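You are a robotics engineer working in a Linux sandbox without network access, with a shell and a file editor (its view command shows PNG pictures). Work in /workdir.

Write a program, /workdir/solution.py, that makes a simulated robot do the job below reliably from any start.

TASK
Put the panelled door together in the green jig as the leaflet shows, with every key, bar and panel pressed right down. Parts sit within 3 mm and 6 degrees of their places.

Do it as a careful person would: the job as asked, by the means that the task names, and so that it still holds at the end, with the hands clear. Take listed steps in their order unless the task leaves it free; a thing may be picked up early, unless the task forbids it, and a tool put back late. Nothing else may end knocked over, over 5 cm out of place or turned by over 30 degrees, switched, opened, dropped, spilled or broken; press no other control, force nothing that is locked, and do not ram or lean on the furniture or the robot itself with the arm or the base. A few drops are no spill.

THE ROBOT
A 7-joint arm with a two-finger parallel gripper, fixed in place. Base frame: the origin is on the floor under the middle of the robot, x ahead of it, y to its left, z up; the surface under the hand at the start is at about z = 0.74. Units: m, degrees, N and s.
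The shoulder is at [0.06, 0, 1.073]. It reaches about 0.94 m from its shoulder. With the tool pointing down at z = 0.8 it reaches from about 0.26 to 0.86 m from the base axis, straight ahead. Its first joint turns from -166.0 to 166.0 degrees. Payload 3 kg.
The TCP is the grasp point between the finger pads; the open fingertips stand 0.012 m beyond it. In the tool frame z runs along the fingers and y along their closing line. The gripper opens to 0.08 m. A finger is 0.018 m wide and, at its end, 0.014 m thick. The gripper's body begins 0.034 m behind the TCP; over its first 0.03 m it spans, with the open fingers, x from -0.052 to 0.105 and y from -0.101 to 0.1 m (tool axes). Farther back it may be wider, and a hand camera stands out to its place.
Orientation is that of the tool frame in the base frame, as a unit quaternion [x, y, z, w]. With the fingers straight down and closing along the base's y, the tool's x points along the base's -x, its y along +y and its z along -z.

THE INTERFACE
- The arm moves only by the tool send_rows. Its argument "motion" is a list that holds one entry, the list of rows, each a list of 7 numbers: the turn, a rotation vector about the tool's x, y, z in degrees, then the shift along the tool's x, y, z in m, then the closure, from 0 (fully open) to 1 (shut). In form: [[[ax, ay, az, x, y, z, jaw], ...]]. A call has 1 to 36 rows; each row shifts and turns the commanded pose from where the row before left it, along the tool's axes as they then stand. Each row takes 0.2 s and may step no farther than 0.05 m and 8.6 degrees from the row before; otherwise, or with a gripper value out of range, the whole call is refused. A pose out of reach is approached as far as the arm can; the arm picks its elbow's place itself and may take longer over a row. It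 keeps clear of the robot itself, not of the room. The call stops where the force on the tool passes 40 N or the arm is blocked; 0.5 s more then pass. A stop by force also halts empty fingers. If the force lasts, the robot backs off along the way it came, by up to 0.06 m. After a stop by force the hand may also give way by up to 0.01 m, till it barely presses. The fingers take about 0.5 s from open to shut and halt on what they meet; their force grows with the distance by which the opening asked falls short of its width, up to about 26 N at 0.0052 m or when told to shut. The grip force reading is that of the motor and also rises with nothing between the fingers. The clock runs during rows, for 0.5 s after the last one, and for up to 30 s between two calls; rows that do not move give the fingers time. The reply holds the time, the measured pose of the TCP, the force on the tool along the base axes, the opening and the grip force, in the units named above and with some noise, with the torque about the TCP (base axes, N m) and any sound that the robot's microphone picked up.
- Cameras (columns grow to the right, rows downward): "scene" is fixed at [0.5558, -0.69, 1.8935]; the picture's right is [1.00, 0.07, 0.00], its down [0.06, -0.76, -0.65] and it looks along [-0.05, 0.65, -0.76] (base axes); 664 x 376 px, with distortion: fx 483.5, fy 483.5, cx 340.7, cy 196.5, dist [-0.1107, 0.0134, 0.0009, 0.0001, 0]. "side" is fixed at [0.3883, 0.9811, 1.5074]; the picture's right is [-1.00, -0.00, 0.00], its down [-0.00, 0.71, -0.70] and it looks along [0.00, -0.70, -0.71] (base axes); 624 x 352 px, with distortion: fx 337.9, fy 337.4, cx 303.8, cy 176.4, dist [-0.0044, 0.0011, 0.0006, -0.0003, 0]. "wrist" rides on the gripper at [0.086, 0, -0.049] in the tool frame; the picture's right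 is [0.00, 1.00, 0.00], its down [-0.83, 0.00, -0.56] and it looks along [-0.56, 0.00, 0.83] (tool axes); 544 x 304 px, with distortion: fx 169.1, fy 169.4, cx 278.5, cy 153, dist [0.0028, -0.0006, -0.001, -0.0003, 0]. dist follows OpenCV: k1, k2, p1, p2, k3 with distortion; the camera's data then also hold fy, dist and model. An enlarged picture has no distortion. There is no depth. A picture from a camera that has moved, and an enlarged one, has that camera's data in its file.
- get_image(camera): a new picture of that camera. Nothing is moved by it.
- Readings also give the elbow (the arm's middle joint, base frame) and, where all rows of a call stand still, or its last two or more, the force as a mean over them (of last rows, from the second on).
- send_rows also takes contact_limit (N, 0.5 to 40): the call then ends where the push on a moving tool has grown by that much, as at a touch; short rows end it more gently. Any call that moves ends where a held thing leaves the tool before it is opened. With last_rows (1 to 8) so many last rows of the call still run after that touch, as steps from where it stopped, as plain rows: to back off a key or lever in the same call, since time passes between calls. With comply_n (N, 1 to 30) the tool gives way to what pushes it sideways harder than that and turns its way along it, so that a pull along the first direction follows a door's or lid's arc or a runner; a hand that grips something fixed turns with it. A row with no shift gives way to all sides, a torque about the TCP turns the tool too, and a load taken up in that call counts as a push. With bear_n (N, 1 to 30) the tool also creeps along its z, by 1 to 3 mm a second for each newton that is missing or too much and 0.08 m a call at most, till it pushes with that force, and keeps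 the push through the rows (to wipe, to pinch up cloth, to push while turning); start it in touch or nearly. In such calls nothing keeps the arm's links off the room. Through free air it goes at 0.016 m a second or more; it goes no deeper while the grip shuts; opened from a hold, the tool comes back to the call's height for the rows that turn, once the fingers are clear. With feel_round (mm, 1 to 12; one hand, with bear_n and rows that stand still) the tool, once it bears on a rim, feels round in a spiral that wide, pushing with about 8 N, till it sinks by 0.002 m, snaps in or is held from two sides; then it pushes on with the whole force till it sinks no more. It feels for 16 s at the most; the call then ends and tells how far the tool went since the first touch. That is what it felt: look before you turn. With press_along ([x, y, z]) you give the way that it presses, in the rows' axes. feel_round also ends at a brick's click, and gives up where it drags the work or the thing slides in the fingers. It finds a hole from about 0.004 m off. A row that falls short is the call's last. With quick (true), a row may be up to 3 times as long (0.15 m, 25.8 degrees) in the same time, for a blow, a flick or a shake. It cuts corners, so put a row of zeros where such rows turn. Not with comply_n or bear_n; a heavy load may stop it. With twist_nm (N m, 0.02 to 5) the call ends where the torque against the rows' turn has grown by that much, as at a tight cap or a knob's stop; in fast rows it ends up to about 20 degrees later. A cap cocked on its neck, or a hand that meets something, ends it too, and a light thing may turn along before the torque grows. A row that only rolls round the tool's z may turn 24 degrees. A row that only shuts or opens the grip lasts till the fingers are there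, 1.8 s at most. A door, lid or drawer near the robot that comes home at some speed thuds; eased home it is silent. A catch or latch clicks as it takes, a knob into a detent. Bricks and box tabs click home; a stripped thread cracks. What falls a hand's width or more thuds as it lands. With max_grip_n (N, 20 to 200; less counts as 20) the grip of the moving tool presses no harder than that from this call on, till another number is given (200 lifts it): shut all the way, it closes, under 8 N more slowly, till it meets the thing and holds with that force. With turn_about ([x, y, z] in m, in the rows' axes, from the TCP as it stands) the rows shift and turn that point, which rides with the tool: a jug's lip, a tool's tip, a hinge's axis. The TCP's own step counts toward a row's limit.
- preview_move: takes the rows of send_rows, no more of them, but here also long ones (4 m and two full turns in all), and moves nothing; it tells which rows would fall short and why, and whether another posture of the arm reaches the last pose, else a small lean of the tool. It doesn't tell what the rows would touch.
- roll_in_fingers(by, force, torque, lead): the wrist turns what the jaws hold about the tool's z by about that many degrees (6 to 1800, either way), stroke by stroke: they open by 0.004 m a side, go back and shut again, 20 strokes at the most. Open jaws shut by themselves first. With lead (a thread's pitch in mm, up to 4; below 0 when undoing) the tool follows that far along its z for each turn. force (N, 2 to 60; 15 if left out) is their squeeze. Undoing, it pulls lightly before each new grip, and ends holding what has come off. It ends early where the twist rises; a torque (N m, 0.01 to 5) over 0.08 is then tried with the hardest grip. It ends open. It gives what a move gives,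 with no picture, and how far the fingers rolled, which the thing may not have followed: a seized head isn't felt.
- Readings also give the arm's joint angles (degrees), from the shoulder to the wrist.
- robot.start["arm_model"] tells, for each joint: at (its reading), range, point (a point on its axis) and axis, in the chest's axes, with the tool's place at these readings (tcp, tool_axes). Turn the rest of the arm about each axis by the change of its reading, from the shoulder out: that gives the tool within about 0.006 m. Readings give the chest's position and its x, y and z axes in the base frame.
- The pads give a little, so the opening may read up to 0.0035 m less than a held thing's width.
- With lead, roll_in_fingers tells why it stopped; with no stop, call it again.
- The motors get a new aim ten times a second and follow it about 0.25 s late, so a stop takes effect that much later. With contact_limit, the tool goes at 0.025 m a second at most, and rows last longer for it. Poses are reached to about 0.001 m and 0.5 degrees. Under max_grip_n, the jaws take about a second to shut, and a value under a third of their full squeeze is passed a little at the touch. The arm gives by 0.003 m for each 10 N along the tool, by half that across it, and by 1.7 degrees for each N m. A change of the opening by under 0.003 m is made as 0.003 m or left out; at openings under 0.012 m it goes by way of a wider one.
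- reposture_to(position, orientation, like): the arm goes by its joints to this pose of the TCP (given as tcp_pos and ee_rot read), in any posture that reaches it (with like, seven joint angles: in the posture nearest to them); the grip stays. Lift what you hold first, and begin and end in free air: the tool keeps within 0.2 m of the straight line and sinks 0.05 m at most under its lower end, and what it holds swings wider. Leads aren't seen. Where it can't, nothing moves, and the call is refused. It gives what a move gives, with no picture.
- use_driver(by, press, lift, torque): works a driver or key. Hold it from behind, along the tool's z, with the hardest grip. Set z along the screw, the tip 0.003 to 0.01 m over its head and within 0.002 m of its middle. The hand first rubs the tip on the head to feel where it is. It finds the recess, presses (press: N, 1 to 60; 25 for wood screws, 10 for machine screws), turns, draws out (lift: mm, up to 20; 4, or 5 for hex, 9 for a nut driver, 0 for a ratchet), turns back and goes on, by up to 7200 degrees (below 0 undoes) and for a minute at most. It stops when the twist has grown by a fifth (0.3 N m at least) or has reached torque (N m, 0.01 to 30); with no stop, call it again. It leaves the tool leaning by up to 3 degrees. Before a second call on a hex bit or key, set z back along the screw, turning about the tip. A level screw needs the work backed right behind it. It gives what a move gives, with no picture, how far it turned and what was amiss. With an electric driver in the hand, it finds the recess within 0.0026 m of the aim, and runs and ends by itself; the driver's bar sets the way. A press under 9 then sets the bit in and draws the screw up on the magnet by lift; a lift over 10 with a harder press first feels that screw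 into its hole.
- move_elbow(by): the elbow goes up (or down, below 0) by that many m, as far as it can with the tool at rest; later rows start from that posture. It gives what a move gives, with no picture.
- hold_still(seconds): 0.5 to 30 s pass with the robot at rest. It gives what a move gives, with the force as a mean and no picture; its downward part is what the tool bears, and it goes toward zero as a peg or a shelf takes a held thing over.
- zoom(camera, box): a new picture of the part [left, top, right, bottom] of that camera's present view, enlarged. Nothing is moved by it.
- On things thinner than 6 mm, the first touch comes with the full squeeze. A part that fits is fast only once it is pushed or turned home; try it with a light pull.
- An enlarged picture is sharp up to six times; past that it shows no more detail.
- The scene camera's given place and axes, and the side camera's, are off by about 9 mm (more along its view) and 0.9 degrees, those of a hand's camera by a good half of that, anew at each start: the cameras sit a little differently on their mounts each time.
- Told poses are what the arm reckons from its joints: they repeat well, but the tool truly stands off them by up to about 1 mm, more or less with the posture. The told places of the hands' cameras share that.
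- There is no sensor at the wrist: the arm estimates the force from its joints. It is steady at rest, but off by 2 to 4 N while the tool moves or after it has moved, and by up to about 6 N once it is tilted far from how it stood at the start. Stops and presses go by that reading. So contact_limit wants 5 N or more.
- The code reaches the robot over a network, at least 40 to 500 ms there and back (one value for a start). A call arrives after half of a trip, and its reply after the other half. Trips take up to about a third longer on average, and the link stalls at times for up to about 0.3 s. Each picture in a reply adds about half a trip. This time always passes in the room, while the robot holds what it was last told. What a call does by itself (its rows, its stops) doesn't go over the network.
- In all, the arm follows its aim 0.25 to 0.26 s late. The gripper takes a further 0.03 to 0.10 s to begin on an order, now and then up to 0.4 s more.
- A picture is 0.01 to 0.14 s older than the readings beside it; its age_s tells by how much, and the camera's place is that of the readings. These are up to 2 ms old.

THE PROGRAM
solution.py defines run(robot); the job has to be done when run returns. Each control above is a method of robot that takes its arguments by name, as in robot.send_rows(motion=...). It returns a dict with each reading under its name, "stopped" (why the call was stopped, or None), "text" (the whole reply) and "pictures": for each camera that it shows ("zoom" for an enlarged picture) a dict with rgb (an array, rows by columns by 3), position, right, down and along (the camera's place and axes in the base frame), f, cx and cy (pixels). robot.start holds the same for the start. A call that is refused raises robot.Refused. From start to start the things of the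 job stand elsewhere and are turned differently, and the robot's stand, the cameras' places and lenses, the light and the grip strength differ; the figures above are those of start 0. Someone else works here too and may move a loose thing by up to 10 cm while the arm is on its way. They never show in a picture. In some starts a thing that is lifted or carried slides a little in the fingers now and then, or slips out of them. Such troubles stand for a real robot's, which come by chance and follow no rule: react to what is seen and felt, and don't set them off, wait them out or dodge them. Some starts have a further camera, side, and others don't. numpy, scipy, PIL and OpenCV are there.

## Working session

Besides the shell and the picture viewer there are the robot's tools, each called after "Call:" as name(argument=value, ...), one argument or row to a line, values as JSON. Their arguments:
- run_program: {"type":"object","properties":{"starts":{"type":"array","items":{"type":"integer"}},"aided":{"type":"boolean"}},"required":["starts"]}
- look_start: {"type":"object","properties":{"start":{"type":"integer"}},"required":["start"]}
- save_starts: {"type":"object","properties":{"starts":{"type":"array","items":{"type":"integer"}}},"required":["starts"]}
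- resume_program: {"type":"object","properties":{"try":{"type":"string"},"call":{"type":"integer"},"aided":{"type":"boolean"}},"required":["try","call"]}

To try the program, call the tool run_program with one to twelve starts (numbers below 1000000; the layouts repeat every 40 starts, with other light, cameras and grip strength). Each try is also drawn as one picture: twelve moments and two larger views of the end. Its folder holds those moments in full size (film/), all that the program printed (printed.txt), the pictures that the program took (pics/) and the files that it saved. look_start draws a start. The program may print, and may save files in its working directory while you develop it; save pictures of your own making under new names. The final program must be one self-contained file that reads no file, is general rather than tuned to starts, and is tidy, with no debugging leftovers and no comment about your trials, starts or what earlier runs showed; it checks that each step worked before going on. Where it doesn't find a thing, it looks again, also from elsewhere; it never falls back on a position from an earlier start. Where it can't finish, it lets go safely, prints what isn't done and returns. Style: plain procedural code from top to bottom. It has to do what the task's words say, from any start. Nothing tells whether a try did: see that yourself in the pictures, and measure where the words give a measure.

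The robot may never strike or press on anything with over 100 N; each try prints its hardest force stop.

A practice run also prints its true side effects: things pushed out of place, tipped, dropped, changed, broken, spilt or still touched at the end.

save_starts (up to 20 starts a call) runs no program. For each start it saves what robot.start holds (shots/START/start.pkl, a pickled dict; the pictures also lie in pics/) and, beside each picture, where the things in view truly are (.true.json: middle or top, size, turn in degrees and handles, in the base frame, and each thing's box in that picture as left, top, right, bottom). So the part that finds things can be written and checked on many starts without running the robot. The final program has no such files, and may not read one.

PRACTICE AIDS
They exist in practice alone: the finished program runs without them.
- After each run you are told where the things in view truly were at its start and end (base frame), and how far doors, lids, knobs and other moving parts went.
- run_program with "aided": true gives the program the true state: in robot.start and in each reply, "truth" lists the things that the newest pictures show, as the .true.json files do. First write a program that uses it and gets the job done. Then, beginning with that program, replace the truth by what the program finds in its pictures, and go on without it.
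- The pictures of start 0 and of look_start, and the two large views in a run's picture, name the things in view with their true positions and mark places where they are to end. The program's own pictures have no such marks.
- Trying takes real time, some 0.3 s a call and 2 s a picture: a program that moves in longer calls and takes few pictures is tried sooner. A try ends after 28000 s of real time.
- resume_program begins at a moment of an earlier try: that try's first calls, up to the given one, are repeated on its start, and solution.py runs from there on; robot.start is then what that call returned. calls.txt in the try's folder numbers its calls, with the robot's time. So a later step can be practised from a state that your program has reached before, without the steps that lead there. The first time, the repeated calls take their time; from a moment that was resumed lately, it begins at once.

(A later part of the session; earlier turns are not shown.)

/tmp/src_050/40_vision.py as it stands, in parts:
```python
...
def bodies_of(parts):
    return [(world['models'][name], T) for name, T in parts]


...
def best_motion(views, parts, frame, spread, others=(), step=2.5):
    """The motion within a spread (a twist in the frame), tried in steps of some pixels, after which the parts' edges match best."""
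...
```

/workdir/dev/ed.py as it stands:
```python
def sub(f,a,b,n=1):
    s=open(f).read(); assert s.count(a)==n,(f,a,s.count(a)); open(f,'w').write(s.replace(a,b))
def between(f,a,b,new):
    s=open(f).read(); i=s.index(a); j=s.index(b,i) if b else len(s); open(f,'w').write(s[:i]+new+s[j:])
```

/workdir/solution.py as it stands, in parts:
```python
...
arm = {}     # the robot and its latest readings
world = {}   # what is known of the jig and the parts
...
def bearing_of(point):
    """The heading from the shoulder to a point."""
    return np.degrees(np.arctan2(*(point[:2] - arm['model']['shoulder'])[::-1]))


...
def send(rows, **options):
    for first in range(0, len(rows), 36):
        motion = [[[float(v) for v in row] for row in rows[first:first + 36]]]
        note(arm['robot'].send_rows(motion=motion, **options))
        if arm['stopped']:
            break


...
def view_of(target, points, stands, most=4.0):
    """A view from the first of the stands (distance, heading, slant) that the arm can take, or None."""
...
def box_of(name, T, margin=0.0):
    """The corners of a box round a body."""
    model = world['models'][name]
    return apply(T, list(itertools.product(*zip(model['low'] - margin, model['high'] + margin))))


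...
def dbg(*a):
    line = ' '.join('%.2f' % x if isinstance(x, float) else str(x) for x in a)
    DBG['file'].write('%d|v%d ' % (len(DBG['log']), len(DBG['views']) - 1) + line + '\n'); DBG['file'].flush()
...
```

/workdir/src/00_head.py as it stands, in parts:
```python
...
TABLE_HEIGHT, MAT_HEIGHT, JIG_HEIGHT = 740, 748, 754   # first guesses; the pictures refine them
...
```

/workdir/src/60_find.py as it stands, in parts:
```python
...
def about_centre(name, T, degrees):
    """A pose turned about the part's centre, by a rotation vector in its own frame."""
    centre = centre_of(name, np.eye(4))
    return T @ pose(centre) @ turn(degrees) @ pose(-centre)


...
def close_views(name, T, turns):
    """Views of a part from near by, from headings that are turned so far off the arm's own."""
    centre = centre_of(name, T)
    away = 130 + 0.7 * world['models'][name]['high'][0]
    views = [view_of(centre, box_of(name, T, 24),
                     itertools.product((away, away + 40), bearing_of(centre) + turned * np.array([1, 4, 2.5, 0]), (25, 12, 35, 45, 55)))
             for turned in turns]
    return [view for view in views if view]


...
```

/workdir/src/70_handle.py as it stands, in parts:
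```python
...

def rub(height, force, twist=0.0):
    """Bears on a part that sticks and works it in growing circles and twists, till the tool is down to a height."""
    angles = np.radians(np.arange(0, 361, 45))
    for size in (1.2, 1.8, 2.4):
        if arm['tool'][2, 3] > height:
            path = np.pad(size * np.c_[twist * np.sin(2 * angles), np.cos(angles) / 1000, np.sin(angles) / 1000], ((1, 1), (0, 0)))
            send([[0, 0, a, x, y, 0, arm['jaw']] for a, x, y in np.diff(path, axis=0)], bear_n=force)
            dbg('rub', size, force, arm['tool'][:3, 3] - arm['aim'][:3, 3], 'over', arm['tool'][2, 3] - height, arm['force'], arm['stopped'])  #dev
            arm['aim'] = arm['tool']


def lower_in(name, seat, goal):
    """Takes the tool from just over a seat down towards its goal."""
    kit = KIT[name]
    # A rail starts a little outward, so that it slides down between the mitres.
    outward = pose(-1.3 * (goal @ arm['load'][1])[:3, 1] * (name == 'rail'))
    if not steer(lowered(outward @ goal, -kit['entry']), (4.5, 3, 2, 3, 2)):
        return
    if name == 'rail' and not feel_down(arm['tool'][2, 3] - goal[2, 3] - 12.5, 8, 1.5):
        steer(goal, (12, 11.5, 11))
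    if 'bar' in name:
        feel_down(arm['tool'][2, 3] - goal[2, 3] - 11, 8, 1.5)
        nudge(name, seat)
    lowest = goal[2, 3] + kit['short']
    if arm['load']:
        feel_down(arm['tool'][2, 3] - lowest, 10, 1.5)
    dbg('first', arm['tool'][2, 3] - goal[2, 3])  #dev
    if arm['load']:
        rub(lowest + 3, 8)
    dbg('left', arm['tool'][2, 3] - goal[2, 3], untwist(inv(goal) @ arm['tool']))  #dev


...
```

```bash
cd /workdir && cat > /tmp/e.py <<'EOF'
exec(open('dev/ed.py').read())
f = 'src/00_head.py'
between(f, 'TABLE_HEIGHT, MAT_HEIGHT', "# The leaflet's steps", '''TABLE_HEIGHT, MAT_HEIGHT, JIG_HEIGHT = 740, 748, 754   # first guesses; the pictures refine them
CLEAR_HEIGHT = 792                                     # over everything that lies on the table

# What the program knows of each kind of part:
#   symmetry  the turn after which it looks the same
#   tint      weights on log red, green and blue that bring out its wood
#   face      the height of its widest face
#   glimpse   the least agreement of edges and contrast of colour in a wide view
#   sure      the least agreement of edges in close views
#   rolls     the angles about its length at which a fallen bar is looked for
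#   grips     x, y and heading of the hand on it
#   tips      how high over its underside the fingertips go
#   width     its width between the fingers
#   entry     how far it sinks into its seat
#   short     how far short of that it is let go
#   push      how hard it is then pressed down, in N; a panel's narrow ledges bear only a light press
MAPLE, OAK, WALNUT = (1, 0, 0), (0.3, 1, -1), (3, -3, 0)
MEMBER = dict(count=2, symmetry=360, tint=MAPLE, face=18, glimpse=(0.45, 0.2), sure=0.55, tips=7, width=36, short=-1, push=22)
BAR = dict(symmetry=180, tint=MAPLE, glimpse=(0.25, 0.25), sure=0.5, width=12, entry=13, short=9, push=22)
PANEL = dict(symmetry=90, face=4, glimpse=(0.45, 0.4), sure=0.45, grips=[(0, 0, 0), (0, 0, 90)], tips=12.5, width=34,
             entry=13, short=4, push=8)
KIT = {'stile': dict(MEMBER, entry=9.5, grips=[(x, -2, 0) for x in (0, 14, -14, 60, -60)]),
       'rail': dict(MEMBER, entry=18, grips=[(x, -2, 0) for x in (15, -15, 35, -35)]),
       'key': dict(count=4, symmetry=180, tint=WALNUT, face=14, glimpse=(0, 0.4), sure=0.5, grips=[(0, 0, 90)], tips=14.5,
                   width=24, entry=13, short=-1, push=22),
       'middle bar': dict(BAR, count=1, face=17, tips=7, rolls=(0, 107, -107, 180),
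                          grips=[(x, 0, 0) for x in (0, 15, -15, 60, -60)]),
       'cross bar': dict(BAR, count=2, face=12, tips=2.5, rolls=(0, 30, 60, 90), grips=[(x, 0, 0) for x in (19, -19, 40, -40)]),
       'oak panel': dict(PANEL, count=2, tint=OAK),
       'walnut panel': dict(PANEL, count=4, tint=WALNUT)}

''')
EOF
python /tmp/e.py
python - <<'EOF'
import glob
for i, f in enumerate(sorted(glob.glob('/workdir/src/*.py'))):
    s = open(f).read().strip('\n') + '\n'
    open(f, 'w').write(('\n\n' if i else '') + s)
EOF
./build.sh final; awk 'length>130{print FILENAME":"FNR": "length}' solution.py; grep -v '#dev$' src/*.py | awk -F: '{l=$0; sub(/^[^:]*:/,"",l); if(length(l)>130) print}'; python -m pyflakes solution.py 2>&1 | head; cat -s solution.py | wc -l; sed -n 80,162p src/10_geom.py | grep -c def
```

```text
1630 solution.py
solution.py:200: 140
solution.py:585: 132
solution.py:602: 135
solution.py:893: 134
solution.py:1022: 136
solution.py:1134: 133
solution.py:1203: 137
solution.py:1426: 131
solution.py:1546: 131
src/10_geom.py:    lattice = np.stack(np.meshgrid(*[np.arange(a + 2, b, max(5, spacing)) for a, b in zip(model['low'], model['high'])]), -1).reshape(-1, 3)
src/40_vision.py:    """The motion within a spread (a twist in the frame), tried in steps of some pixels, after which the parts' edges match best."""
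src/40_vision.py:        return best_motion(views, [(name, C @ T) for name, T in parts], frame, [np.ptp(r[:2]) * 0.9 for r in ranges], others, step) @ C
src/60_find.py:    turns = [(0, 0, 180 * k) for k in range(1 + (KIT[name]['symmetry'] == 360))] + [(a, 0, 0) for a in KIT[name].get('rolls', ())[1:]]
src/60_find.py:                     itertools.product((away, away + 40), bearing_of(centre) + turned * np.array([1, 4, 2.5, 0]), (25, 12, 35, 45, 55)))
src/65_plan.py:    """Grips, with their widths, by which a part can be lifted however it lies; tilted ones lean on the side away from the camera."""
src/65_plan.py:    skews = [(about_centre(name, T, skew * T[2, :3]), 22) for skew in (10, -10, 20, -20, 30, -30, 40, -40) if KIT[name]['tint'] != MAPLE]
src/70_handle.py:            path = np.pad(size * np.c_[twist * np.sin(2 * angles), np.cos(angles) / 1000, np.sin(angles) / 1000], ((1, 1), (0, 0)))
src/70_handle.py:        others = bodies_of([('jig', world['jig'])] + [(n, world['jig'] @ S) for n, S in world['placed'].values() if S is not seat])
python3.13: No module named pyflakes
1496
7
```

```bash
cd /workdir && sed -n 82,170p src/10_geom.py; sed -n 75,240p src/40_vision.py
```

```text
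    return (foot + lo[:, None] * along)[real], (foot + hi[:, None] * along)[real]


def clip_lines(offset, slope):
    """The stretch of each line on which offset + t * slope < 0 for all planes (last axis)."""
    slope = np.where(np.abs(slope) < 1e-9, 1e-12, slope)
    t = -offset / slope
    return np.where(slope < 0, t, -1e6).max(-1), np.where(slope > 0, t, 1e6).min(-1)


def cut(pieces, hole):
    """The convex pieces that are left when a convex hole is taken out."""
    left = []
    for piece in pieces:
        if not has_volume(np.vstack([piece, hole])):
            left.append(piece)
            continue
        for k in range(len(hole)):
            rest = np.vstack([piece, hole[:k], -hole[k:k + 1]])
            if has_volume(rest):
                left.append(rest)
    return left


def has_volume(planes):
    return len(piece_edges(planes + (0, 0, 0, 0.02))[0]) >= 6


def distance(model, points):
    """About how far points lie outside a model; below zero within it."""
    planes = model['planes']
    heights = points.reshape(-1, 3) @ planes[..., :3].reshape(-1, 3).T + planes[..., 3].ravel()
    return heights.reshape(*points.shape[:-1], *planes.shape[:2]).max(-1).min(-1)


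def inside(model, points, margin=0.0):
    return distance(model, points) < margin


def solid(pieces, spacing=2.0):
    """A model: planes and corners of its pieces, and points with directions along its true edges."""
    corners = [np.unique(np.vstack(piece_edges(p)).round(3), axis=0) for p in pieces]
    pieces = [np.unique(p[(np.abs(c @ p[:, :3].T + p[:, 3]) < 0.01).sum(0) >= 3].round(9), axis=0)
              for p, c in zip(pieces, corners)]
    most = max(len(p) for p in pieces)
    model = {'planes': np.array([np.vstack([p] + [p[:1]] * (most - len(p))) for p in pieces]),
             'corners': corners, 'spacing': spacing}
    ring = np.radians(np.arange(2.1, 360, 10))[:, None]
    points, ways = [], []
    for piece in pieces:
        for a, b in zip(*piece_edges(piece)):
            count = int(round(np.linalg.norm(b - a) / spacing))
            along = unit(b - a)
            u = unit(np.cross(along, (0.3, 0.5, 0.8)))
            spots = a + (b - a) * (np.arange(count)[:, None] + 0.5) / max(count, 1)
            filled = inside(model, spots[:, None] + 0.1 * (np.cos(ring) * u + np.sin(ring) * np.cross(along, u))).sum(1)
            for spot in spots[(filled != len(ring) // 2) & (filled != len(ring))]:
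                points.append(spot)
                ways.append(along)
    points, ways = np.array(points), np.array(ways)
    twins = [j for i, j in cKDTree(points).query_pairs(0.3 * spacing)
             if np.linalg.norm(np.cross(points[j] - points[i], ways[i])) < 0.05 and abs(ways[i] @ ways[j]) > 0.999]
    model['points'], model['ways'] = np.delete(points, twins, 0), np.delete(ways, twins, 0)
    model['low'], model['high'] = np.vstack(corners).min(0), np.vstack(corners).max(0)
    lattice = np.stack(np.meshgrid(*[np.arange(a + 2, b, max(5, spacing)) for a, b in zip(model['low'], model['high'])]), -1).reshape(-1, 3)
    model['core'] = lattice[inside(model, lattice)]
    return model


def hidden(points, eye, bodies):
    """Which points the bodies, pairs of model and pose, hide from the eye."""
    result = np.zeros(len(points), bool)
    for model, T in bodies:
        start, end = apply(inv(T), points), apply(inv(T), eye)
        way = unit(end - start)
        lo, hi = clip_lines(np.hstack([model['low'] - start, start - model['high']]), np.hstack([-way, way]))
        near = np.flatnonzero(~result & (hi > np.maximum(lo, 0)))
        normals = model['planes'][..., :3]
        lo, hi = clip_lines(np.einsum('nc,kmc->nkm', start[near], normals) + model['planes'][..., 3] + 0.01,
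                            np.einsum('nc,kmc->nkm', way[near], normals))
        result[near] = (hi > np.maximum(lo, 0) + 0.02).any(1)
    return result
def edges_of(view, model, T, others):
    """The edge points of a body that a view shows: their numbers, pixels and normals in the picture."""
    points = apply(T, model['points'])
    pixels = project(view, points)
    shown = np.flatnonzero(in_picture(view, pixels, 3))
    shown = shown[~hidden(points[shown], view['eye'][:3, 3], [(model, T)] + others + view['fingers'])]
    along = project(view, points[shown] + model['ways'][shown] @ T[:3, :3].T) - pixels[shown]
    return shown, pixels[shown], along[:, ::-1] * (-1, 1)


def outline(view, model, T, others, apart):
    """Numbers and weights of the edge points that lie clear of the next edge by some pixels."""
    shown, pixels, normals = edges_of(view, model, T, others)
    if len(shown) < 3:
        return shown, np.zeros(len(shown))
    length = np.linalg.norm(normals, axis=1) * model['spacing']
    weights = np.minimum(length / 3, 1)
    if apart:
        near = [(m, S) for m, S in others + view['fingers'] if gap_between(model, T, m, S) < 30]
        for m, S in near:
            weights *= ~inside(m, apply(inv(S) @ T, model['points'][shown]), 1.2)
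        crowd = np.vstack([pixels] + [edges_of(view, m, S, [(model, T)])[1] for m, S in near])
        offsets = crowd[cKDTree(crowd).query(pixels, min(16, len(crowd)))[1]] - pixels[:, None]
        across = np.abs((offsets * unit(normals)[:, None]).sum(-1))
        along = np.abs((offsets * unit(normals)[:, None, ::-1] * (1, -1)).sum(-1))
        weights *= np.where(((across > 0.4) & (across < apart) & (along < 1 + 0.6 * length[:, None])).any(1), 0.1, 1)
    return shown, weights


def gap_between(model, T, other, S):
    local = apply(inv(S) @ T, model['points'][::5])
    return np.linalg.norm(np.maximum(0, np.maximum(other['low'] - local, local - other['high'])), axis=1).min()


def edge_offsets(view, points, ways, reach):
    """For each point: how far across its edge the picture has one, how clear that is, and the pixels per mm."""
    pixels = project(view, points)
    along = unit(project(view, points + 0.1 * ways) - pixels)
    normals = along[:, ::-1] * (-1, 1)
    steps = np.arange(-reach - 2, reach + 3)
    line = pixels[:, None] + steps[:, None] * normals[:, None]
    profile = sum(sample(view['image'], line + side * along[:, None], cv2.INTER_CUBIC) for side in (-1.5, 0, 1.5)) / 3
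    slope = np.linalg.norm(profile[:, 2:] - profile[:, :-2], axis=-1) / 2
    clear = np.clip((slope[:, 1:-1] - 2) / (4 + 0.05 * profile[:, 2:-2].mean(-1)), 0, 2)
    clear *= (slope[:, 1:-1] >= slope[:, 2:]) & (slope[:, 1:-1] > slope[:, :-2]) & in_picture(view, line[:, 2:-2], 1)
    rows, best = np.arange(len(points)), (clear * np.exp(-2 * (steps[2:-2] / reach) ** 2)).argmax(1)
    a, b, c = (slope[rows, best + k] for k in range(3))
    offset = steps[best + 2] + np.clip(0.5 * (a - c) / np.minimum(a - 2 * b + c, -1e-6), -1, 1)
    q = apply(inv(view['eye']), points)
    gain = np.c_[normals, -(normals * q[:, :2]).sum(1) / q[:, 2]] * view['f'] / q[:, 2:]
    return offset, np.minimum(clear[rows, best], 1), gain @ view['eye'][:3, :3].T


def edge_equations(view, model, T, seen, reach):
    """Edge points, with their pixels per mm, their offsets from the picture's edges and their weights."""
    shown, weights = seen
    points = apply(T, model['points'][shown])
    offset, clear, gain = edge_offsets(view, points, model['ways'][shown] @ T[:3, :3].T, max(reach, 3))
    return points, gain, offset, 0.3 * weights * clear / (1 + (offset / (0.3 * reach)) ** 2) ** 2


def agreement(views, name, T, others=()):
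    """The share of a body's edges that the views bear out; its long edges and those at either end count alike."""
    model, agreed, total = world['models'][name], np.zeros(3), np.zeros(3)
    for view in views:
        shown, weights = outline(view, model, T, list(others), 2.0)
        if len(shown):
            points, ways = model['points'][shown], model['ways'][shown]
            offset, clear, _ = edge_offsets(view, apply(T, points), ways @ T[:3, :3].T, 3)
            group = np.where(np.abs(ways[:, 0]) > 0.9, 2, points[:, 0] > 0)
            agreed += np.bincount(group, weights * clear * np.exp(-0.5 * (offset / 0.8) ** 2), 3)
            total += np.bincount(group, weights, 3)
    return np.cbrt(np.prod((agreed + 2 * agreed.sum() / (total.sum() + 2)) / (total + 2)))


def jacobian_in(frame, points, gain):
    """How the offsets change with a twist given in a frame."""
    local = gain @ frame[:3, :3]
    return np.c_[local, np.radians(np.cross(apply(inv(frame), points), local))]


def correction(views, parts, frame, sigma, others=(), start=np.eye(4), reaches=(6, 4, 3, 2)):
    """The small motion, held back by sigma (a twist in the frame), that lays parts on the edges in the views."""
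    stiffness, C = np.array(sigma, float) ** -2, start
    for reach in reaches:
        moved = [(model, C @ T) for model, T in bodies_of(parts)]
        seen = [(view, k, outline(view, *moved[k], moved[:k] + moved[k + 1:] + list(others), 2.5 * (reach <= 3)))
                for view in views for k in range(len(parts))]
        for _ in range(3):
            H, b = np.diag(stiffness), -stiffness * untwist(inv(frame) @ C @ frame)
            for view, k, edges in seen:
                if len(edges[0]):
                    points, gain, offset, weight = edge_equations(view, moved[k][0], C @ parts[k][1], edges, reach)
                    J = jacobian_in(frame, points, gain)
                    H, b = H + J.T @ (J * weight[:, None]), b + J.T @ (weight * offset)
            C = frame @ twist(np.linalg.solve(H, b)) @ inv(frame) @ C
    return C


def fit(views, name, T, sigma, others=(), frame=None, prior=None, reaches=(6, 4, 3, 2)):
    """A body's pose refined from T, held near the prior, and how well the views agree with it."""
    prior = T if prior is None else prior
    frame = pose(centre_of(name, prior) - prior[:3, 3]) @ prior if frame is None else frame
    T = correction(views, [(name, prior)], frame, sigma, others, T @ inv(prior), reaches) @ prior
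    return T, agreement(views, name, T, others)


def edge_maps(view, blur):
    """How clearly an edge of each of twelve directions runs through each pixel."""
    if ('maps', blur) not in view:
        image = cv2.GaussianBlur(view['image'], (0, 0), 0.8)
        gx, gy = (cv2.Sobel(image, -1, k, 1 - k, scale=1 / 8) for k in (1, 0))
        xx, xy, yy = (cv2.GaussianBlur((a * b).sum(-1), (0, 0), 1) for a, b in ((gx, gx), (gx, gy), (gy, gy)))
        level = xx + yy + (4 + 0.06 * image.mean(-1)) ** 2
        maps = [((xx - yy) * np.cos(a) + 2 * xy * np.sin(a)) / level for a in np.radians(np.arange(0, 360, 30))]
        maps = [cv2.GaussianBlur((np.maximum(m, 0) ** 2).astype(np.float32), (0, 0), blur) for m in maps]
        view['maps', blur] = np.pad(maps, ((0, 0), (1, 1), (1, 1)))
    return view['maps', blur]


def best_motion(views, parts, frame, spread, others=(), step=2.5):
    """The motion within a spread (a twist in the frame), tried in steps of some pixels, after which the parts' edges match best."""
    bodies, seen = bodies_of(parts), []
    for view in views:
        rows = []
        for k, (model, T) in enumerate(bodies):
            shown, weights = outline(view, model, T, bodies[:k] + bodies[k + 1:] + list(others), 0)
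            rows.append(np.c_[apply(T, model['points'][shown]), apply(T, (model['points'] + model['ways'])[shown]), weights])
        rows = np.vstack(rows)
        seen += [(view, *np.split(rows[::1 + len(rows) // 250], (3, 6), 1))] * (len(rows) > 5)
    if not seen:
        return np.eye(4)
    (view, points, _, _), ranges = seen[0], []
    for axis, reach in zip(np.eye(6), spread):
        moved = project(view, apply(frame @ twist(axis) @ inv(frame), points)) - project(view, points)
        ranges.append(np.linspace(-reach, reach, 1 + 2 * int(np.ceil(reach * np.linalg.norm(moved, axis=1).mean() / step))))
    if np.prod([len(r) for r in ranges]) > 30000:
        C = best_motion(views, parts, frame, spread, others, 1.4 * step)
        return best_motion(views, [(name, C @ T) for name, T in parts], frame, [np.ptp(r[:2]) * 0.9 for r in ranges], others, step) @ C
    twists = np.stack(np.meshgrid(*ranges), -1).reshape(-1, 6)
    motions = np.tile(np.eye(4), (len(twists), 1, 1))
    motions[:, :3, :3], motions[:, :3, 3] = Rotation.from_rotvec(twists[:, 3:], degrees=True).as_matrix(), twists[:, :3]
    motions = frame @ motions @ inv(frame)
    score = np.zeros(len(motions))
    for view, points, tips, weights in seen:
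        maps = edge_maps(view, round(0.4 * step, 1))
        ends = np.c_[np.vstack([points, tips]), np.ones(2 * len(points))]
        for first in range(0, len(motions), 3000):
            q = (inv(view['eye']) @ motions[first:first + 3000])[:, :3].astype(np.float32) @ ends.T.astype(np.float32)
            (u, u2), (v, v2) = (np.split(q[:, k] / np.maximum(q[:, 2], 1) * view['f'], 2, 1) for k in (0, 1))
            way = np.round(np.arctan2(u2 - u, v - v2) * 12 / np.pi).astype(int) % 12
            column = np.clip(u + view['centre'][0] + 1.5, 0, maps.shape[2] - 1).astype(int)
            row = np.clip(v + view['centre'][1] + 1.5, 0, maps.shape[1] - 1).astype(int)
            score[first:first + 3000] += maps[way, row, column] @ weights[:, 0]
    return motions[score.argmax()]


def search(views, name, T, spread, others=(), frame=None, step=2.5):
    """The pose within a spread (a twist in the frame) at which a body's edges match best."""
    frame = pose(centre_of(name, T) - T[:3, 3]) @ T if frame is None else frame
    return best_motion(views, [(name, T)], frame, spread, others, step) @ T
```

```bash
cd /workdir && cat > /tmp/e.py <<'EOF'
exec(open('dev/ed.py').read())
sub('src/10_geom.py', """    lattice = np.stack(np.meshgrid(*[np.arange(a + 2, b, max(5, spacing)) for a, b in zip(model['low'], model['high'])]), -1).reshape(-1, 3)
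""", """    ticks = [np.arange(a + 2, b, max(5, spacing)) for a, b in zip(model['low'], model['high'])]
    lattice = np.stack(np.meshgrid(*ticks), -1).reshape(-1, 3)
""")
f = 'src/40_vision.py'
sub(f, "The motion within a spread (a twist in the frame), tried in steps of some pixels, after which the parts' edges match best.",
 "The motion within a spread (a twist in the frame), in steps of some pixels, after which the parts' edges match best.")
sub(f, """        return best_motion(views, [(name, C @ T) for name, T in parts], frame, [np.ptp(r[:2]) * 0.9 for r in ranges], others, step) @ C
""", """        narrower = [0.9 * np.ptp(r[:2]) for r in ranges]
        return best_motion(views, [(name, C @ T) for name, T in parts], frame, narrower, others, step) @ C
""")
f = 'src/60_find.py'
sub(f, """    turns = [(0, 0, 180 * k) for k in range(1 + (KIT[name]['symmetry'] == 360))] + [(a, 0, 0) for a in KIT[name].get('rolls', ())[1:]]
""", """    turns = [(0, 0, 0)] + [(0, 0, 180)] * (KIT[name]['symmetry'] == 360) + [(a, 0, 0) for a in KIT[name].get('rolls', ())[1:]]
""")
sub(f, """    views = [view_of(centre, box_of(name, T, 24),
                     itertools.product((away, away + 40), bearing_of(centre) + turned * np.array([1, 4, 2.5, 0]), (25, 12, 35, 45, 55)))
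             for turned in turns]
    return [view for view in views if view]
""", """    views = []
    for turned in turns:
        stands = itertools.product((away, away + 40), bearing_of(centre) + turned * np.array([1, 4, 2.5, 0]), (25, 12, 35, 45, 55))
        views.append(view_of(centre, box_of(name, T, 24), stands))
    return [view for view in views if view]
""")
sub(f, "(25, 12, 35, 45, 55))\n        views.append", "(25, 12, 35, 45, 55))\n        views.append")
sub(f, """        stands = itertools.product((away, away + 40), bearing_of(centre) + turned * np.array([1, 4, 2.5, 0]), (25, 12, 35, 45, 55))
        views.append(view_of(centre, box_of(name, T, 24), stands))
""", """        headings = bearing_of(centre) + turned * np.array([1, 4, 2.5, 0])
        views.append(view_of(centre, box_of(name, T, 24), itertools.product((away, away + 40), headings, (25, 12, 35, 45, 55))))
""")
f = 'src/65_plan.py'
sub(f, "Grips, with their widths, by which a part can be lifted however it lies; tilted ones lean on the side away from the camera.",
 "Grips, with their widths, by which a part can be lifted however it lies; tilted ones lean away from the camera.")
sub(f, """    skews = [(about_centre(name, T, skew * T[2, :3]), 22) for skew in (10, -10, 20, -20, 30, -30, 40, -40) if KIT[name]['tint'] != MAPLE]
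""", """    skews = (10, -10, 20, -20, 30, -30, 40, -40) if KIT[name]['tint'] != MAPLE else ()
    skews = [(about_centre(name, T, skew * T[2, :3]), 22) for skew in skews]
""")
f = 'src/70_handle.py'
between(f, 'def rub(height', 'def lower_in(', '''def rub(height, force, sway=0.0):
    """Bears on a part that sticks and works it in growing circles, with some degrees of sway for each mm, down to a height."""
    angles = np.radians(np.arange(0, 361, 45))
    circle = np.pad(np.c_[sway * np.sin(2 * angles), np.cos(angles) / 1000, np.sin(angles) / 1000], ((1, 1), (0, 0)))
    for size in (1.2, 1.8, 2.4):
        if arm['tool'][2, 3] > height:
            send([[0, 0, a, x, y, 0, arm['jaw']] for a, x, y in size * np.diff(circle, axis=0)], bear_n=force)
            dbg('rub', size, force, arm['tool'][:3, 3] - arm['aim'][:3, 3], 'over', arm['tool'][2, 3] - height, arm['force'], arm['stopped'])  #dev
            arm['aim'] = arm['tool']


''')
sub(f, """        others = bodies_of([('jig', world['jig'])] + [(n, world['jig'] @ S) for n, S in world['placed'].values() if S is not seat])
""", """        others = bodies_of((n, world['jig'] @ S) for n, S in [('jig', np.eye(4)), *world['placed'].values()] if S is not seat)
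""")
EOF
python /tmp/e.py; ./build.sh final; awk 'length>130{print FILENAME":"FNR": "length}' solution.py; wc -l solution.py; python - <<'EOF'
import ast,re
s=open('/workdir/solution.py').read(); t=ast.parse(s)
for n in t.body:
    if isinstance(n, ast.FunctionDef) and len(re.findall(r'\b'+n.name+r'\b', s))<2: print('unused', n.name)
print(len(re.findall(r'\n\n\n\n', s)), 'dbg' in s)
EOF
cp -r src /tmp/src_059; ./build.sh dev/tail_drop.py
```

```text
1634 solution.py
1634 solution.py
unused run
0 False
1763 solution.py
```

Call:
run_program(
  starts=[8,10,13,14,2,3,6,7,11,15],
  aided=true,
)

```text
start 8: the program ran to its end; ended at 1834 s after 1172 calls; force stops 0; side effects: none; picture: runs/059_start8/film.png
truly, at the start (base frame, m): long mitred stile middle [0.463, 0.368, 0.757], turned -5.0 degrees; short mitred rail middle [0.493, 0.229, 0.757], turned -5.0 degrees; short cross bar middle [0.408, -0.382, 0.754], turned 1.0 degrees; long mitred stile middle [0.457, 0.3, 0.757], turned -5.0 degrees; short mitred rail middle [0.487, 0.161, 0.757], turned -5.0 degrees; short cross bar middle [0.408, -0.422, 0.754], turned 1.0 degrees; long middle bar middle [0.427, -0.338, 0.757], turned 1.0 degrees; walnut panel middle [0.31, -0.532, 0.758], turned -89.0 degrees; walnut panel middle [0.46, -0.529, 0.758], turned -89.0 degrees; oak panel middle [0.385, -0.531, 0.758], turned -89.0 degrees; oak panel middle [0.551, -0.454, 0.758], turned -89.0 degrees; walnut panel middle [0.535, -0.528, 0.758], turned -89.0 degrees; walnut panel middle [0.299, -0.46, 0.758], turned -89.0 degrees; butterfly key middle [0.291, 0.233, 0.76], turned -157.0 degrees; butterfly key middle [0.306, 0.183, 0.76], turned -97.0 degrees; butterfly key middle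 [0.356, 0.235, 0.76], turned -89.0 degrees
truly, at the end (base frame, m): long mitred stile middle [0.382, -0.091, 0.763], turned -90.0 degrees; short mitred rail middle [0.466, 0.03, 0.763], turned 180.0 degrees; short cross bar middle [0.466, -0.054, 0.766], turned 0.0 degrees; long mitred stile middle [0.55, -0.091, 0.763], turned 90.0 degrees; short mitred rail middle [0.466, -0.212, 0.763], turned 0.0 degrees; short cross bar middle [0.466, -0.128, 0.766], turned 0.0 degrees; long middle bar middle [0.466, -0.091, 0.763], turned 90.0 degrees; walnut panel middle [0.419, -0.027, 0.782], turned -123.0 degrees; walnut panel middle [0.458, 0.365, 0.758], turned -90.0 degrees; oak panel middle [0.503, -0.091, 0.769], turned -90.0 degrees; oak panel middle [0.428, -0.091, 0.769], turned -90.0 degrees; walnut panel middle [0.535, -0.528, 0.758], turned -89.0 degrees; walnut panel middle [0.503, -0.017, 0.769], turned -90.0 degrees; butterfly key middle [0.381, 0.031, 0.771], turned -135.0 degrees; butterfly key middle [0.381, -0.213, 0.772], turned 136.0 degrees; butterfly key middle [0.551, 0.031, 0.772], turned -46.0 degrees
Not done: walnut panel, walnut panel, walnut panel
real 1960 s; cpu 210 s; MB 381 calls 1172 placed 14

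start 10: the program ran to its end; ended at 1457 s after 987 calls; force stops 0; side effects: none; picture: runs/059_start10/film.png
truly, at the start (base frame, m): long mitred stile middle [0.292, 0.707, 0.757], turned 57.0 degrees; short mitred rail middle [0.396, 0.593, 0.757], turned 44.0 degrees; short cross bar middle [0.721, 0.155, 0.754], turned 46.0 degrees; long mitred stile middle [0.318, 0.612, 0.757], turned 44.0 degrees; short mitred rail middle [0.444, 0.544, 0.757], turned 44.0 degrees; short cross bar middle [0.75, 0.127, 0.754], turned 46.0 degrees; long middle bar middle [0.704, 0.2, 0.757], turned 46.0 degrees; walnut panel middle [0.757, -0.02, 0.758], turned -44.0 degrees; walnut panel middle [0.862, 0.088, 0.758], turned -44.0 degrees; oak panel middle [0.81, 0.034, 0.758], turned -44.0 degrees; oak panel middle [0.873, 0.205, 0.758], turned -44.0 degrees; walnut panel middle [0.915, 0.141, 0.758], turned -44.0 degrees; walnut panel middle [0.699, 0.024, 0.758], turned -44.0 degrees; butterfly key middle [0.261, 0.45, 0.76], turned -63.0 degrees; butterfly key middle [0.31, 0.421, 0.76], turned -48.0 degrees; butterfly key middle [0.302, 0.492, 0.76], turned -40.0 degrees
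truly, at the end (base frame, m): long mitred stile middle [0.512, 0.314, 0.763], turned -45.0 degrees; short mitred rail middle [0.486, 0.459, 0.763], turned -135.0 degrees; short cross bar middle [0.545, 0.399, 0.766], turned 45.0 degrees; long mitred stile middle [0.63, 0.432, 0.763], turned 135.0 degrees; short mitred rail middle [0.657, 0.287, 0.763], turned 45.0 degrees; short cross bar middle [0.597, 0.347, 0.765], turned 45.0 degrees; long middle bar middle [0.571, 0.373, 0.763], turned 135.0 degrees; walnut panel middle [0.65, 0.347, 0.769], turned -45.0 degrees; walnut panel middle [0.493, 0.399, 0.769], turned -45.0 degrees; oak panel middle [0.545, 0.347, 0.769], turned -45.0 degrees; oak panel middle [0.597, 0.399, 0.769], turned -45.0 degrees; walnut panel middle [0.597, 0.295, 0.769], turned -45.0 degrees; walnut panel middle [0.545, 0.452, 0.769], turned -45.0 degrees; butterfly key middle [0.718, 0.346, 0.771], turned -90.0 degrees; butterfly key middle [0.545, 0.519, 0.771], turned 0.0 degrees; butterfly key middle [0.425, 0.399, 0.771], turned -90.0 degrees
real 1963 s; cpu 109 s; MB 381 calls 987 placed 17

start 13: the program ran to its end; ended at 1693 s after 1147 calls; force stops 1, the hardest at 40 N; side effects: none; picture: runs/059_start13/film.png
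truly, at the start (base frame, m): long mitred stile middle [0.14, 0.645, 0.757], turned 43.0 degrees; short mitred rail middle [0.264, 0.573, 0.757], turned 43.0 degrees; short cross bar middle [0.629, 0.135, 0.754], turned 38.0 degrees; long mitred stile middle [0.187, 0.595, 0.757], turned 43.0 degrees; short mitred rail middle [0.31, 0.523, 0.757], turned 43.0 degrees; short cross bar middle [0.653, 0.103, 0.754], turned 38.0 degrees; long middle bar middle [0.617, 0.182, 0.757], turned 38.0 degrees; walnut panel middle [0.641, -0.043, 0.758], turned -52.0 degrees; walnut panel middle [0.759, 0.049, 0.758], turned -52.0 degrees; oak panel middle [0.7, 0.003, 0.758], turned -52.0 degrees; oak panel middle [0.786, 0.164, 0.758], turned -52.0 degrees; walnut panel middle [0.861, 0.105, 0.758], turned 143.0 degrees; walnut panel middle [0.589, 0.007, 0.758], turned -52.0 degrees; butterfly key middle [0.134, 0.446, 0.76], turned -57.0 degrees; butterfly key middle [0.172, 0.404, 0.76], turned -49.0 degrees; butterfly key middle [0.167, 0.476, 0.76], turned -41.0 degrees
truly, at the end (base frame, m): long mitred stile middle [0.525, 0.397, 0.763], turned 135.0 degrees; short mitred rail middle [0.38, 0.424, 0.763], turned -135.0 degrees; short cross bar middle [0.439, 0.364, 0.766], turned 45.0 degrees; long mitred stile middle [0.406, 0.278, 0.763], turned -45.0 degrees; short mitred rail middle [0.551, 0.252, 0.763], turned 45.0 degrees; short cross bar middle [0.492, 0.312, 0.765], turned 45.0 degrees; long middle bar middle [0.466, 0.338, 0.763], turned 135.0 degrees; walnut panel middle [0.387, 0.364, 0.769], turned -45.0 degrees; walnut panel middle [0.492, 0.259, 0.769], turned -45.0 degrees; oak panel middle [0.439, 0.312, 0.769], turned -45.0 degrees; oak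 panel middle [0.492, 0.363, 0.769], turned -45.0 degrees; walnut panel middle [0.544, 0.312, 0.769], turned 135.0 degrees; walnut panel middle [0.439, 0.417, 0.769], turned -135.0 degrees; butterfly key middle [0.319, 0.363, 0.771], turned -90.0 degrees; butterfly key middle [0.612, 0.312, 0.771], turned -89.0 degrees; butterfly key middle [0.491, 0.191, 0.771], turned 0.0 degrees
real 2086 s; cpu 179 s; MB 379 calls 1147 placed 17

start 14: the program ran to its end; ended at 1589 s after 1069 calls; force stops 1, the hardest at 40 N; side effects: none; picture: runs/059_start14/film.png
truly, at the start (base frame, m): long mitred stile middle [0.451, 0.322, 0.757], turned -2.0 degrees; short mitred rail middle [0.488, 0.184, 0.757], turned -2.0 degrees; short cross bar middle [0.409, -0.41, 0.754], turned 2.0 degrees; long mitred stile middle [0.449, 0.254, 0.757], turned -2.0 degrees; short mitred rail middle [0.486, 0.117, 0.757], turned -2.0 degrees; short cross bar middle [0.41, -0.45, 0.754], turned 2.0 degrees; long middle bar middle [0.427, -0.365, 0.757], turned 2.0 degrees; walnut panel middle [0.313, -0.561, 0.758], turned -88.0 degrees; walnut panel middle [0.463, -0.556, 0.758], turned -88.0 degrees; oak panel middle [0.388, -0.559, 0.758], turned -88.0 degrees; oak panel middle [0.553, -0.479, 0.758], turned -88.0 degrees; walnut panel middle [0.538, -0.554, 0.758], turned -88.0 degrees; walnut panel middle [0.301, -0.489, 0.758], turned -88.0 degrees; butterfly key middle [0.303, 0.215, 0.76], turned -96.0 degrees; butterfly key middle [0.28, 0.138, 0.76], turned -14.0 degrees; butterfly key middle [0.341, 0.207, 0.76], turned -35.0 degrees
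truly, at the end (base frame, m): long mitred stile middle [0.383, -0.141, 0.763], turned -90.0 degrees; short mitred rail middle [0.467, -0.02, 0.763], turned -180.0 degrees; short cross bar middle [0.467, -0.104, 0.766], turned 0.0 degrees; long mitred stile middle [0.551, -0.141, 0.763], turned 90.0 degrees; short mitred rail middle [0.467, -0.262, 0.763], turned 0.0 degrees; short cross bar middle [0.467, -0.178, 0.765], turned 0.0 degrees; long middle bar middle [0.467, -0.141, 0.763], turned 90.0 degrees; walnut panel middle [0.431, -0.068, 0.769], turned -90.0 degrees; walnut panel middle [0.505, -0.215, 0.769], turned -90.0 degrees; oak panel middle [0.504, -0.141, 0.769], turned -180.0 degrees; oak panel middle [0.431, -0.141, 0.769], turned -90.0 degrees; walnut panel middle [0.43, -0.215, 0.769], turned -90.0 degrees; walnut panel middle [0.505, -0.067, 0.769], turned -90.0 degrees; butterfly key middle [0.383, -0.263, 0.771], turned 136.0 degrees; butterfly key middle [0.552, -0.263, 0.771], turned 44.0 degrees; butterfly key middle [0.383, -0.019, 0.771], turned -135.0 degrees
real 2039 s; cpu 143 s; MB 380 calls 1069 placed 17

start 2: the program ran to its end; ended at 2450 s after 1606 calls; force stops 1, the hardest at 40 N; side effects: none; picture: runs/059_start2/film.png
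truly, at the start (base frame, m): long mitred stile middle [0.234, 0.485, 0.757], turned 39.0 degrees; short mitred rail middle [0.353, 0.406, 0.757], turned 39.0 degrees; short cross bar middle [0.729, -0.033, 0.754], turned 47.0 degrees; long mitred stile middle [0.277, 0.432, 0.757], turned 39.0 degrees; short mitred rail middle [0.396, 0.354, 0.757], turned 39.0 degrees; short cross bar middle [0.758, -0.06, 0.754], turned 47.0 degrees; long middle bar middle [0.71, 0.012, 0.757], turned 47.0 degrees; walnut panel middle [0.77, -0.207, 0.758], turned -43.0 degrees; walnut panel middle [0.872, -0.096, 0.758], turned -43.0 degrees; oak panel middle [0.821, -0.152, 0.758], turned -43.0 degrees; oak panel middle [0.88, 0.021, 0.758], turned -43.0 degrees; walnut panel middle [0.922, -0.041, 0.758], turned -43.0 degrees; walnut panel middle [0.71, -0.165, 0.758], turned -43.0 degrees; butterfly key middle [0.201, 0.31, 0.76], turned 6.0 degrees; butterfly key middle [0.241, 0.26, 0.76], turned -15.0 degrees; butterfly key middle [0.251, 0.315, 0.76], turned -45.0 degrees
truly, at the end (base frame, m): long mitred stile middle [0.477, 0.137, 0.763], turned -45.0 degrees; short mitred rail middle [0.451, 0.282, 0.763], turned -135.0 degrees; short cross bar middle [0.511, 0.223, 0.765], turned 45.0 degrees; long mitred stile middle [0.596, 0.256, 0.763], turned 135.0 degrees; short mitred rail middle [0.622, 0.111, 0.763], turned 45.0 degrees; short cross bar middle [0.563, 0.17, 0.765], turned 45.0 degrees; long middle bar middle [0.537, 0.197, 0.763], turned 135.0 degrees; walnut panel middle [0.458, 0.223, 0.769], turned -45.0 degrees; walnut panel middle [0.615, 0.171, 0.769], turned -135.0 degrees; oak panel middle [0.563, 0.222, 0.769], turned -45.0 degrees; oak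 panel middle [0.511, 0.17, 0.769], turned -135.0 degrees; walnut panel middle [0.51, 0.275, 0.769], turned -45.0 degrees; walnut panel middle [0.563, 0.118, 0.769], turned -135.0 degrees; butterfly key middle [0.563, 0.05, 0.771], turned 0.0 degrees; butterfly key middle [0.683, 0.171, 0.771], turned 91.0 degrees; butterfly key middle [0.511, 0.343, 0.771], turned 0.0 degrees
real 3404 s; cpu 263 s; MB 373 calls 1606 placed 17

start 3: the program ran to its end; ended at 1525 s after 1050 calls; force stops 0; side effects: none; picture: runs/059_start3/film.png
truly, at the start (base frame, m): long mitred stile middle [0.179, 0.761, 0.757], turned 38.0 degrees; short mitred rail middle [0.295, 0.679, 0.757], turned 38.0 degrees; short cross bar middle [0.656, 0.242, 0.754], turned 44.0 degrees; long mitred stile middle [0.22, 0.707, 0.757], turned 38.0 degrees; short mitred rail middle [0.337, 0.626, 0.757], turned 38.0 degrees; short cross bar middle [0.684, 0.214, 0.754], turned 44.0 degrees; long middle bar middle [0.64, 0.288, 0.757], turned 44.0 degrees; walnut panel middle [0.687, 0.066, 0.758], turned -46.0 degrees; walnut panel middle [0.795, 0.171, 0.758], turned -46.0 degrees; oak panel middle [0.741, 0.118, 0.758], turned -46.0 degrees; oak panel middle [0.81, 0.288, 0.758], turned -46.0 degrees; walnut panel middle [0.896, 0.254, 0.758], turned 107.0 degrees; walnut panel middle [0.63, 0.111, 0.758], turned -46.0 degrees; butterfly key middle [0.138, 0.55, 0.76], turned -90.0 degrees; butterfly key middle [0.189, 0.519, 0.76], turned -54.0 degrees; butterfly key middle [0.19, 0.591, 0.76], turned -46.0 degrees
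truly, at the end (base frame, m): long mitred stile middle [0.44, 0.383, 0.763], turned -45.0 degrees; short mitred rail middle [0.414, 0.528, 0.763], turned -135.0 degrees; short cross bar middle [0.473, 0.469, 0.766], turned 45.0 degrees; long mitred stile middle [0.559, 0.502, 0.763], turned 135.0 degrees; short mitred rail middle [0.585, 0.357, 0.763], turned 45.0 degrees; short cross bar middle [0.526, 0.417, 0.765], turned 45.0 degrees; long middle bar middle [0.499, 0.443, 0.763], turned 135.0 degrees; walnut panel middle [0.421, 0.47, 0.769], turned -45.0 degrees; walnut panel middle [0.482, 0.406, 0.789], turned -121.0 degrees; oak panel middle [0.472, 0.417, 0.769], turned -45.0 degrees; oak panel middle [0.525, 0.469, 0.769], turned -45.0 degrees; walnut panel middle [0.577, 0.417, 0.769], turned 135.0 degrees; walnut panel middle [0.473, 0.522, 0.769], turned -45.0 degrees; butterfly key middle [0.473, 0.589, 0.771], turned 180.0 degrees; butterfly key middle [0.646, 0.416, 0.771], turned -90.0 degrees; butterfly key middle [0.353, 0.469, 0.771], turned -90.0 degrees
Not done: walnut panel
real 1650 s; cpu 233 s; MB 379 calls 1050 placed 16

start 6: the program ran to its end; ended at 1661 s after 1060 calls; force stops 1, the hardest at 40 N; side effects: none; picture: runs/059_start6/film.png
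truly, at the start (base frame, m): long mitred stile middle [0.216, 0.577, 0.757], turned -137.0 degrees; short mitred rail middle [0.315, 0.458, 0.757], turned 45.0 degrees; short cross bar middle [0.66, 0.025, 0.754], turned 46.0 degrees; long mitred stile middle [0.238, 0.477, 0.757], turned 45.0 degrees; short mitred rail middle [0.363, 0.41, 0.757], turned 45.0 degrees; short cross bar middle [0.689, -0.003, 0.754], turned 46.0 degrees; long middle bar middle [0.642, 0.07, 0.757], turned 46.0 degrees; walnut panel middle [0.696, -0.15, 0.758], turned -44.0 degrees; walnut panel middle [0.801, -0.042, 0.758], turned -44.0 degrees; oak panel middle [0.748, -0.096, 0.758], turned -44.0 degrees; oak panel middle [0.812, 0.075, 0.758], turned -44.0 degrees; walnut panel middle [0.853, 0.011, 0.758], turned -44.0 degrees; walnut panel middle [0.637, -0.106, 0.758], turned -44.0 degrees; butterfly key middle [0.163, 0.281, 0.752], turned 63.0 degrees; butterfly key middle [0.231, 0.286, 0.76], turned -47.0 degrees; butterfly key middle [0.223, 0.357, 0.76], turned -39.0 degrees
truly, at the end (base frame, m): long mitred stile middle [0.441, 0.172, 0.763], turned -45.0 degrees; short mitred rail middle [0.416, 0.317, 0.763], turned -135.0 degrees; short cross bar middle [0.475, 0.257, 0.765], turned 45.0 degrees; long mitred stile middle [0.561, 0.29, 0.763], turned 135.0 degrees; short mitred rail middle [0.587, 0.146, 0.763], turned 45.0 degrees; short cross bar middle [0.528, 0.205, 0.765], turned 45.0 degrees; long middle bar middle [0.502, 0.231, 0.763], turned 135.0 degrees; walnut panel middle [0.527, 0.153, 0.769], turned -45.0 degrees; walnut panel middle [0.423, 0.257, 0.769], turned -45.0 degrees; oak panel middle [0.475, 0.205, 0.769], turned -45.0 degrees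; oak panel middle [0.528, 0.257, 0.769], turned -45.0 degrees; walnut panel middle [0.58, 0.205, 0.769], turned -45.0 degrees; walnut panel middle [0.475, 0.31, 0.769], turned -45.0 degrees; butterfly key middle [0.355, 0.258, 0.771], turned 90.0 degrees; butterfly key middle [0.476, 0.377, 0.771], turned -1.0 degrees; butterfly key middle [0.527, 0.085, 0.771], turned 0.0 degrees
real 2095 s; cpu 124 s; MB 379 calls 1060 placed 17

start 7: the program ran to its end; ended at 1642 s after 1060 calls; force stops 0; side effects: none; picture: runs/059_start7/film.png
truly, at the start (base frame, m): long mitred stile middle [0.503, 0.311, 0.757], turned -4.0 degrees; short mitred rail middle [0.493, 0.18, 0.757], turned -3.0 degrees; short cross bar middle [0.424, -0.421, 0.754], turned 0.0 degrees; long mitred stile middle [0.455, 0.25, 0.757], turned -3.0 degrees; short mitred rail middle [0.489, 0.112, 0.757], turned -3.0 degrees; short cross bar middle [0.424, -0.461, 0.754], turned 0.0 degrees; long middle bar middle [0.444, -0.377, 0.757], turned 0.0 degrees; walnut panel middle [0.324, -0.569, 0.758], turned -90.0 degrees; walnut panel middle [0.474, -0.569, 0.758], turned -90.0 degrees; oak panel middle [0.399, -0.569, 0.758], turned -90.0 degrees; oak panel middle [0.566, -0.495, 0.758], turned -90.0 degrees; walnut panel middle [0.549, -0.569, 0.758], turned -90.0 degrees; walnut panel middle [0.314, -0.497, 0.758], turned -90.0 degrees; butterfly key middle [0.319, 0.212, 0.76], turned 150.0 degrees; butterfly key middle [0.27, 0.146, 0.747], turned 81.0 degrees; butterfly key middle [0.356, 0.181, 0.76], turned -87.0 degrees
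truly, at the end (base frame, m): long mitred stile middle [0.384, -0.141, 0.763], turned -90.0 degrees; short mitred rail middle [0.468, -0.02, 0.763], turned -180.0 degrees; short cross bar middle [0.468, -0.104, 0.766], turned 0.0 degrees; long mitred stile middle [0.552, -0.141, 0.763], turned 90.0 degrees; short mitred rail middle [0.468, -0.262, 0.763], turned 0.0 degrees; short cross bar middle [0.468, -0.178, 0.765], turned 0.0 degrees; long middle bar middle [0.468, -0.141, 0.763], turned 90.0 degrees; walnut panel middle [0.431, -0.215, 0.769], turned -90.0 degrees; walnut panel middle [0.431, -0.067, 0.769], turned -90.0 degrees; oak panel middle [0.431, -0.141, 0.769], turned -90.0 degrees; oak panel middle [0.505, -0.141, 0.769], turned -90.0 degrees; walnut panel middle [0.505, -0.215, 0.769], turned -90.0 degrees; walnut panel middle [0.505, -0.067, 0.769], turned -90.0 degrees; butterfly key middle [0.383, -0.263, 0.771], turned 136.0 degrees; butterfly key middle [0.552, -0.262, 0.771], turned 45.0 degrees; butterfly key middle [0.383, -0.019, 0.771], turned -135.0 degrees
real 2003 s; cpu 118 s; MB 379 calls 1060 placed 17

start 11: the program ran to its end; ended at 1469 s after 983 calls; force stops 0; side effects: none; picture: runs/059_start11/film.png
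truly, at the start (base frame, m): long mitred stile middle [0.182, 0.553, 0.757], turned -142.0 degrees; short mitred rail middle [0.315, 0.458, 0.757], turned 45.0 degrees; short cross bar middle [0.656, -0.007, 0.754], turned 47.0 degrees; long mitred stile middle [0.237, 0.477, 0.757], turned 45.0 degrees; short mitred rail middle [0.363, 0.41, 0.757], turned 45.0 degrees; short cross bar middle [0.685, -0.034, 0.754], turned 47.0 degrees; long middle bar middle [0.638, 0.038, 0.757], turned 47.0 degrees; walnut panel middle [0.695, -0.181, 0.758], turned -43.0 degrees; walnut panel middle [0.798, -0.072, 0.758], turned -43.0 degrees; oak panel middle [0.746, -0.127, 0.758], turned -43.0 degrees; oak panel middle [0.807, 0.045, 0.758], turned -43.0 degrees; walnut panel middle [0.899, 0.015, 0.758], turned 25.0 degrees; walnut panel middle [0.636, -0.139, 0.758], turned -43.0 degrees; butterfly key middle [0.136, 0.332, 0.752], turned -46.0 degrees; butterfly key middle [0.196, 0.255, 0.747], turned 128.0 degrees; butterfly key middle [0.223, 0.357, 0.76], turned -39.0 degrees
truly, at the end (base frame, m): long mitred stile middle [0.44, 0.172, 0.763], turned -45.0 degrees; short mitred rail middle [0.415, 0.317, 0.763], turned -135.0 degrees; short cross bar middle [0.474, 0.257, 0.765], turned 45.0 degrees; long mitred stile middle [0.56, 0.29, 0.763], turned 135.0 degrees; short mitred rail middle [0.586, 0.145, 0.763], turned 45.0 degrees; short cross bar middle [0.527, 0.205, 0.766], turned 45.0 degrees; long middle bar middle [0.5, 0.231, 0.763], turned 135.0 degrees; walnut panel middle [0.695, -0.181, 0.758], turned -43.0 degrees; walnut panel middle [0.798, -0.072, 0.758], turned -43.0 degrees; oak panel middle [0.329, 0.47, 0.758], turned -45.0 degrees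; oak panel middle [0.536, 0.267, 0.775], turned -45.0 degrees; walnut panel middle [0.899, 0.015, 0.758], turned 25.0 degrees; walnut panel middle [0.635, -0.139, 0.758], turned -43.0 degrees; butterfly key middle [0.474, 0.377, 0.771], turned 0.0 degrees; butterfly key middle [0.646, 0.204, 0.771], turned 90.0 degrees; butterfly key middle [0.354, 0.257, 0.771], turned -91.0 degrees
Not done: oak panel, oak panel, walnut panel, walnut panel, walnut panel, walnut panel
real 1560 s; cpu 129 s; MB 381 calls 983 placed 11

start 15: the program ran to its end; ended at 1560 s after 1073 calls; force stops 0; side effects: none; picture: runs/059_start15/film.png
truly, at the start (base frame, m): long mitred stile middle [0.304, 0.666, 0.757], turned -128.0 degrees; short mitred rail middle [0.37, 0.517, 0.757], turned 40.0 degrees; short cross bar middle [0.728, 0.101, 0.754], turned 47.0 degrees; long mitred stile middle [0.295, 0.542, 0.757], turned 40.0 degrees; short mitred rail middle [0.414, 0.464, 0.757], turned 40.0 degrees; short cross bar middle [0.758, 0.073, 0.754], turned 47.0 degrees; long middle bar middle [0.71, 0.145, 0.757], turned 47.0 degrees; walnut panel middle [0.769, -0.073, 0.758], turned -43.0 degrees; walnut panel middle [0.871, 0.037, 0.758], turned -43.0 degrees; oak panel middle [0.82, -0.018, 0.758], turned -43.0 degrees; oak panel middle [0.879, 0.154, 0.758], turned -43.0 degrees; walnut panel middle [0.922, 0.092, 0.758], turned -43.0 degrees; walnut panel middle [0.709, -0.032, 0.758], turned -43.0 degrees; butterfly key middle [0.212, 0.403, 0.76], turned -61.0 degrees; butterfly key middle [0.27, 0.353, 0.76], turned -52.0 degrees; butterfly key middle [0.269, 0.425, 0.76], turned -44.0 degrees
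truly, at the end (base frame, m): long mitred stile middle [0.512, 0.243, 0.763], turned -45.0 degrees; short mitred rail middle [0.486, 0.388, 0.763], turned -135.0 degrees; short cross bar middle [0.546, 0.328, 0.766], turned 45.0 degrees; long mitred stile middle [0.631, 0.362, 0.763], turned 135.0 degrees; short mitred rail middle [0.657, 0.217, 0.763], turned 45.0 degrees; short cross bar middle [0.598, 0.276, 0.765], turned 45.0 degrees; long middle bar middle [0.572, 0.302, 0.763], turned 135.0 degrees; walnut panel middle [0.597, 0.224, 0.769], turned -45.0 degrees; walnut panel middle [0.494, 0.329, 0.769], turned -45.0 degrees; oak panel middle [0.546, 0.276, 0.769], turned -45.0 degrees; oak panel middle [0.598, 0.329, 0.769], turned -45.0 degrees; walnut panel middle [0.65, 0.277, 0.769], turned -45.0 degrees; walnut panel middle [0.546, 0.381, 0.769], turned -45.0 degrees; butterfly key middle [0.598, 0.156, 0.771], turned 0.0 degrees; butterfly key middle [0.545, 0.449, 0.771], turned 0.0 degrees; butterfly key middle [0.426, 0.328, 0.771], turned -92.0 degrees
real 1997 s; cpu 143 s; MB 380 calls 1073 placed 17
```

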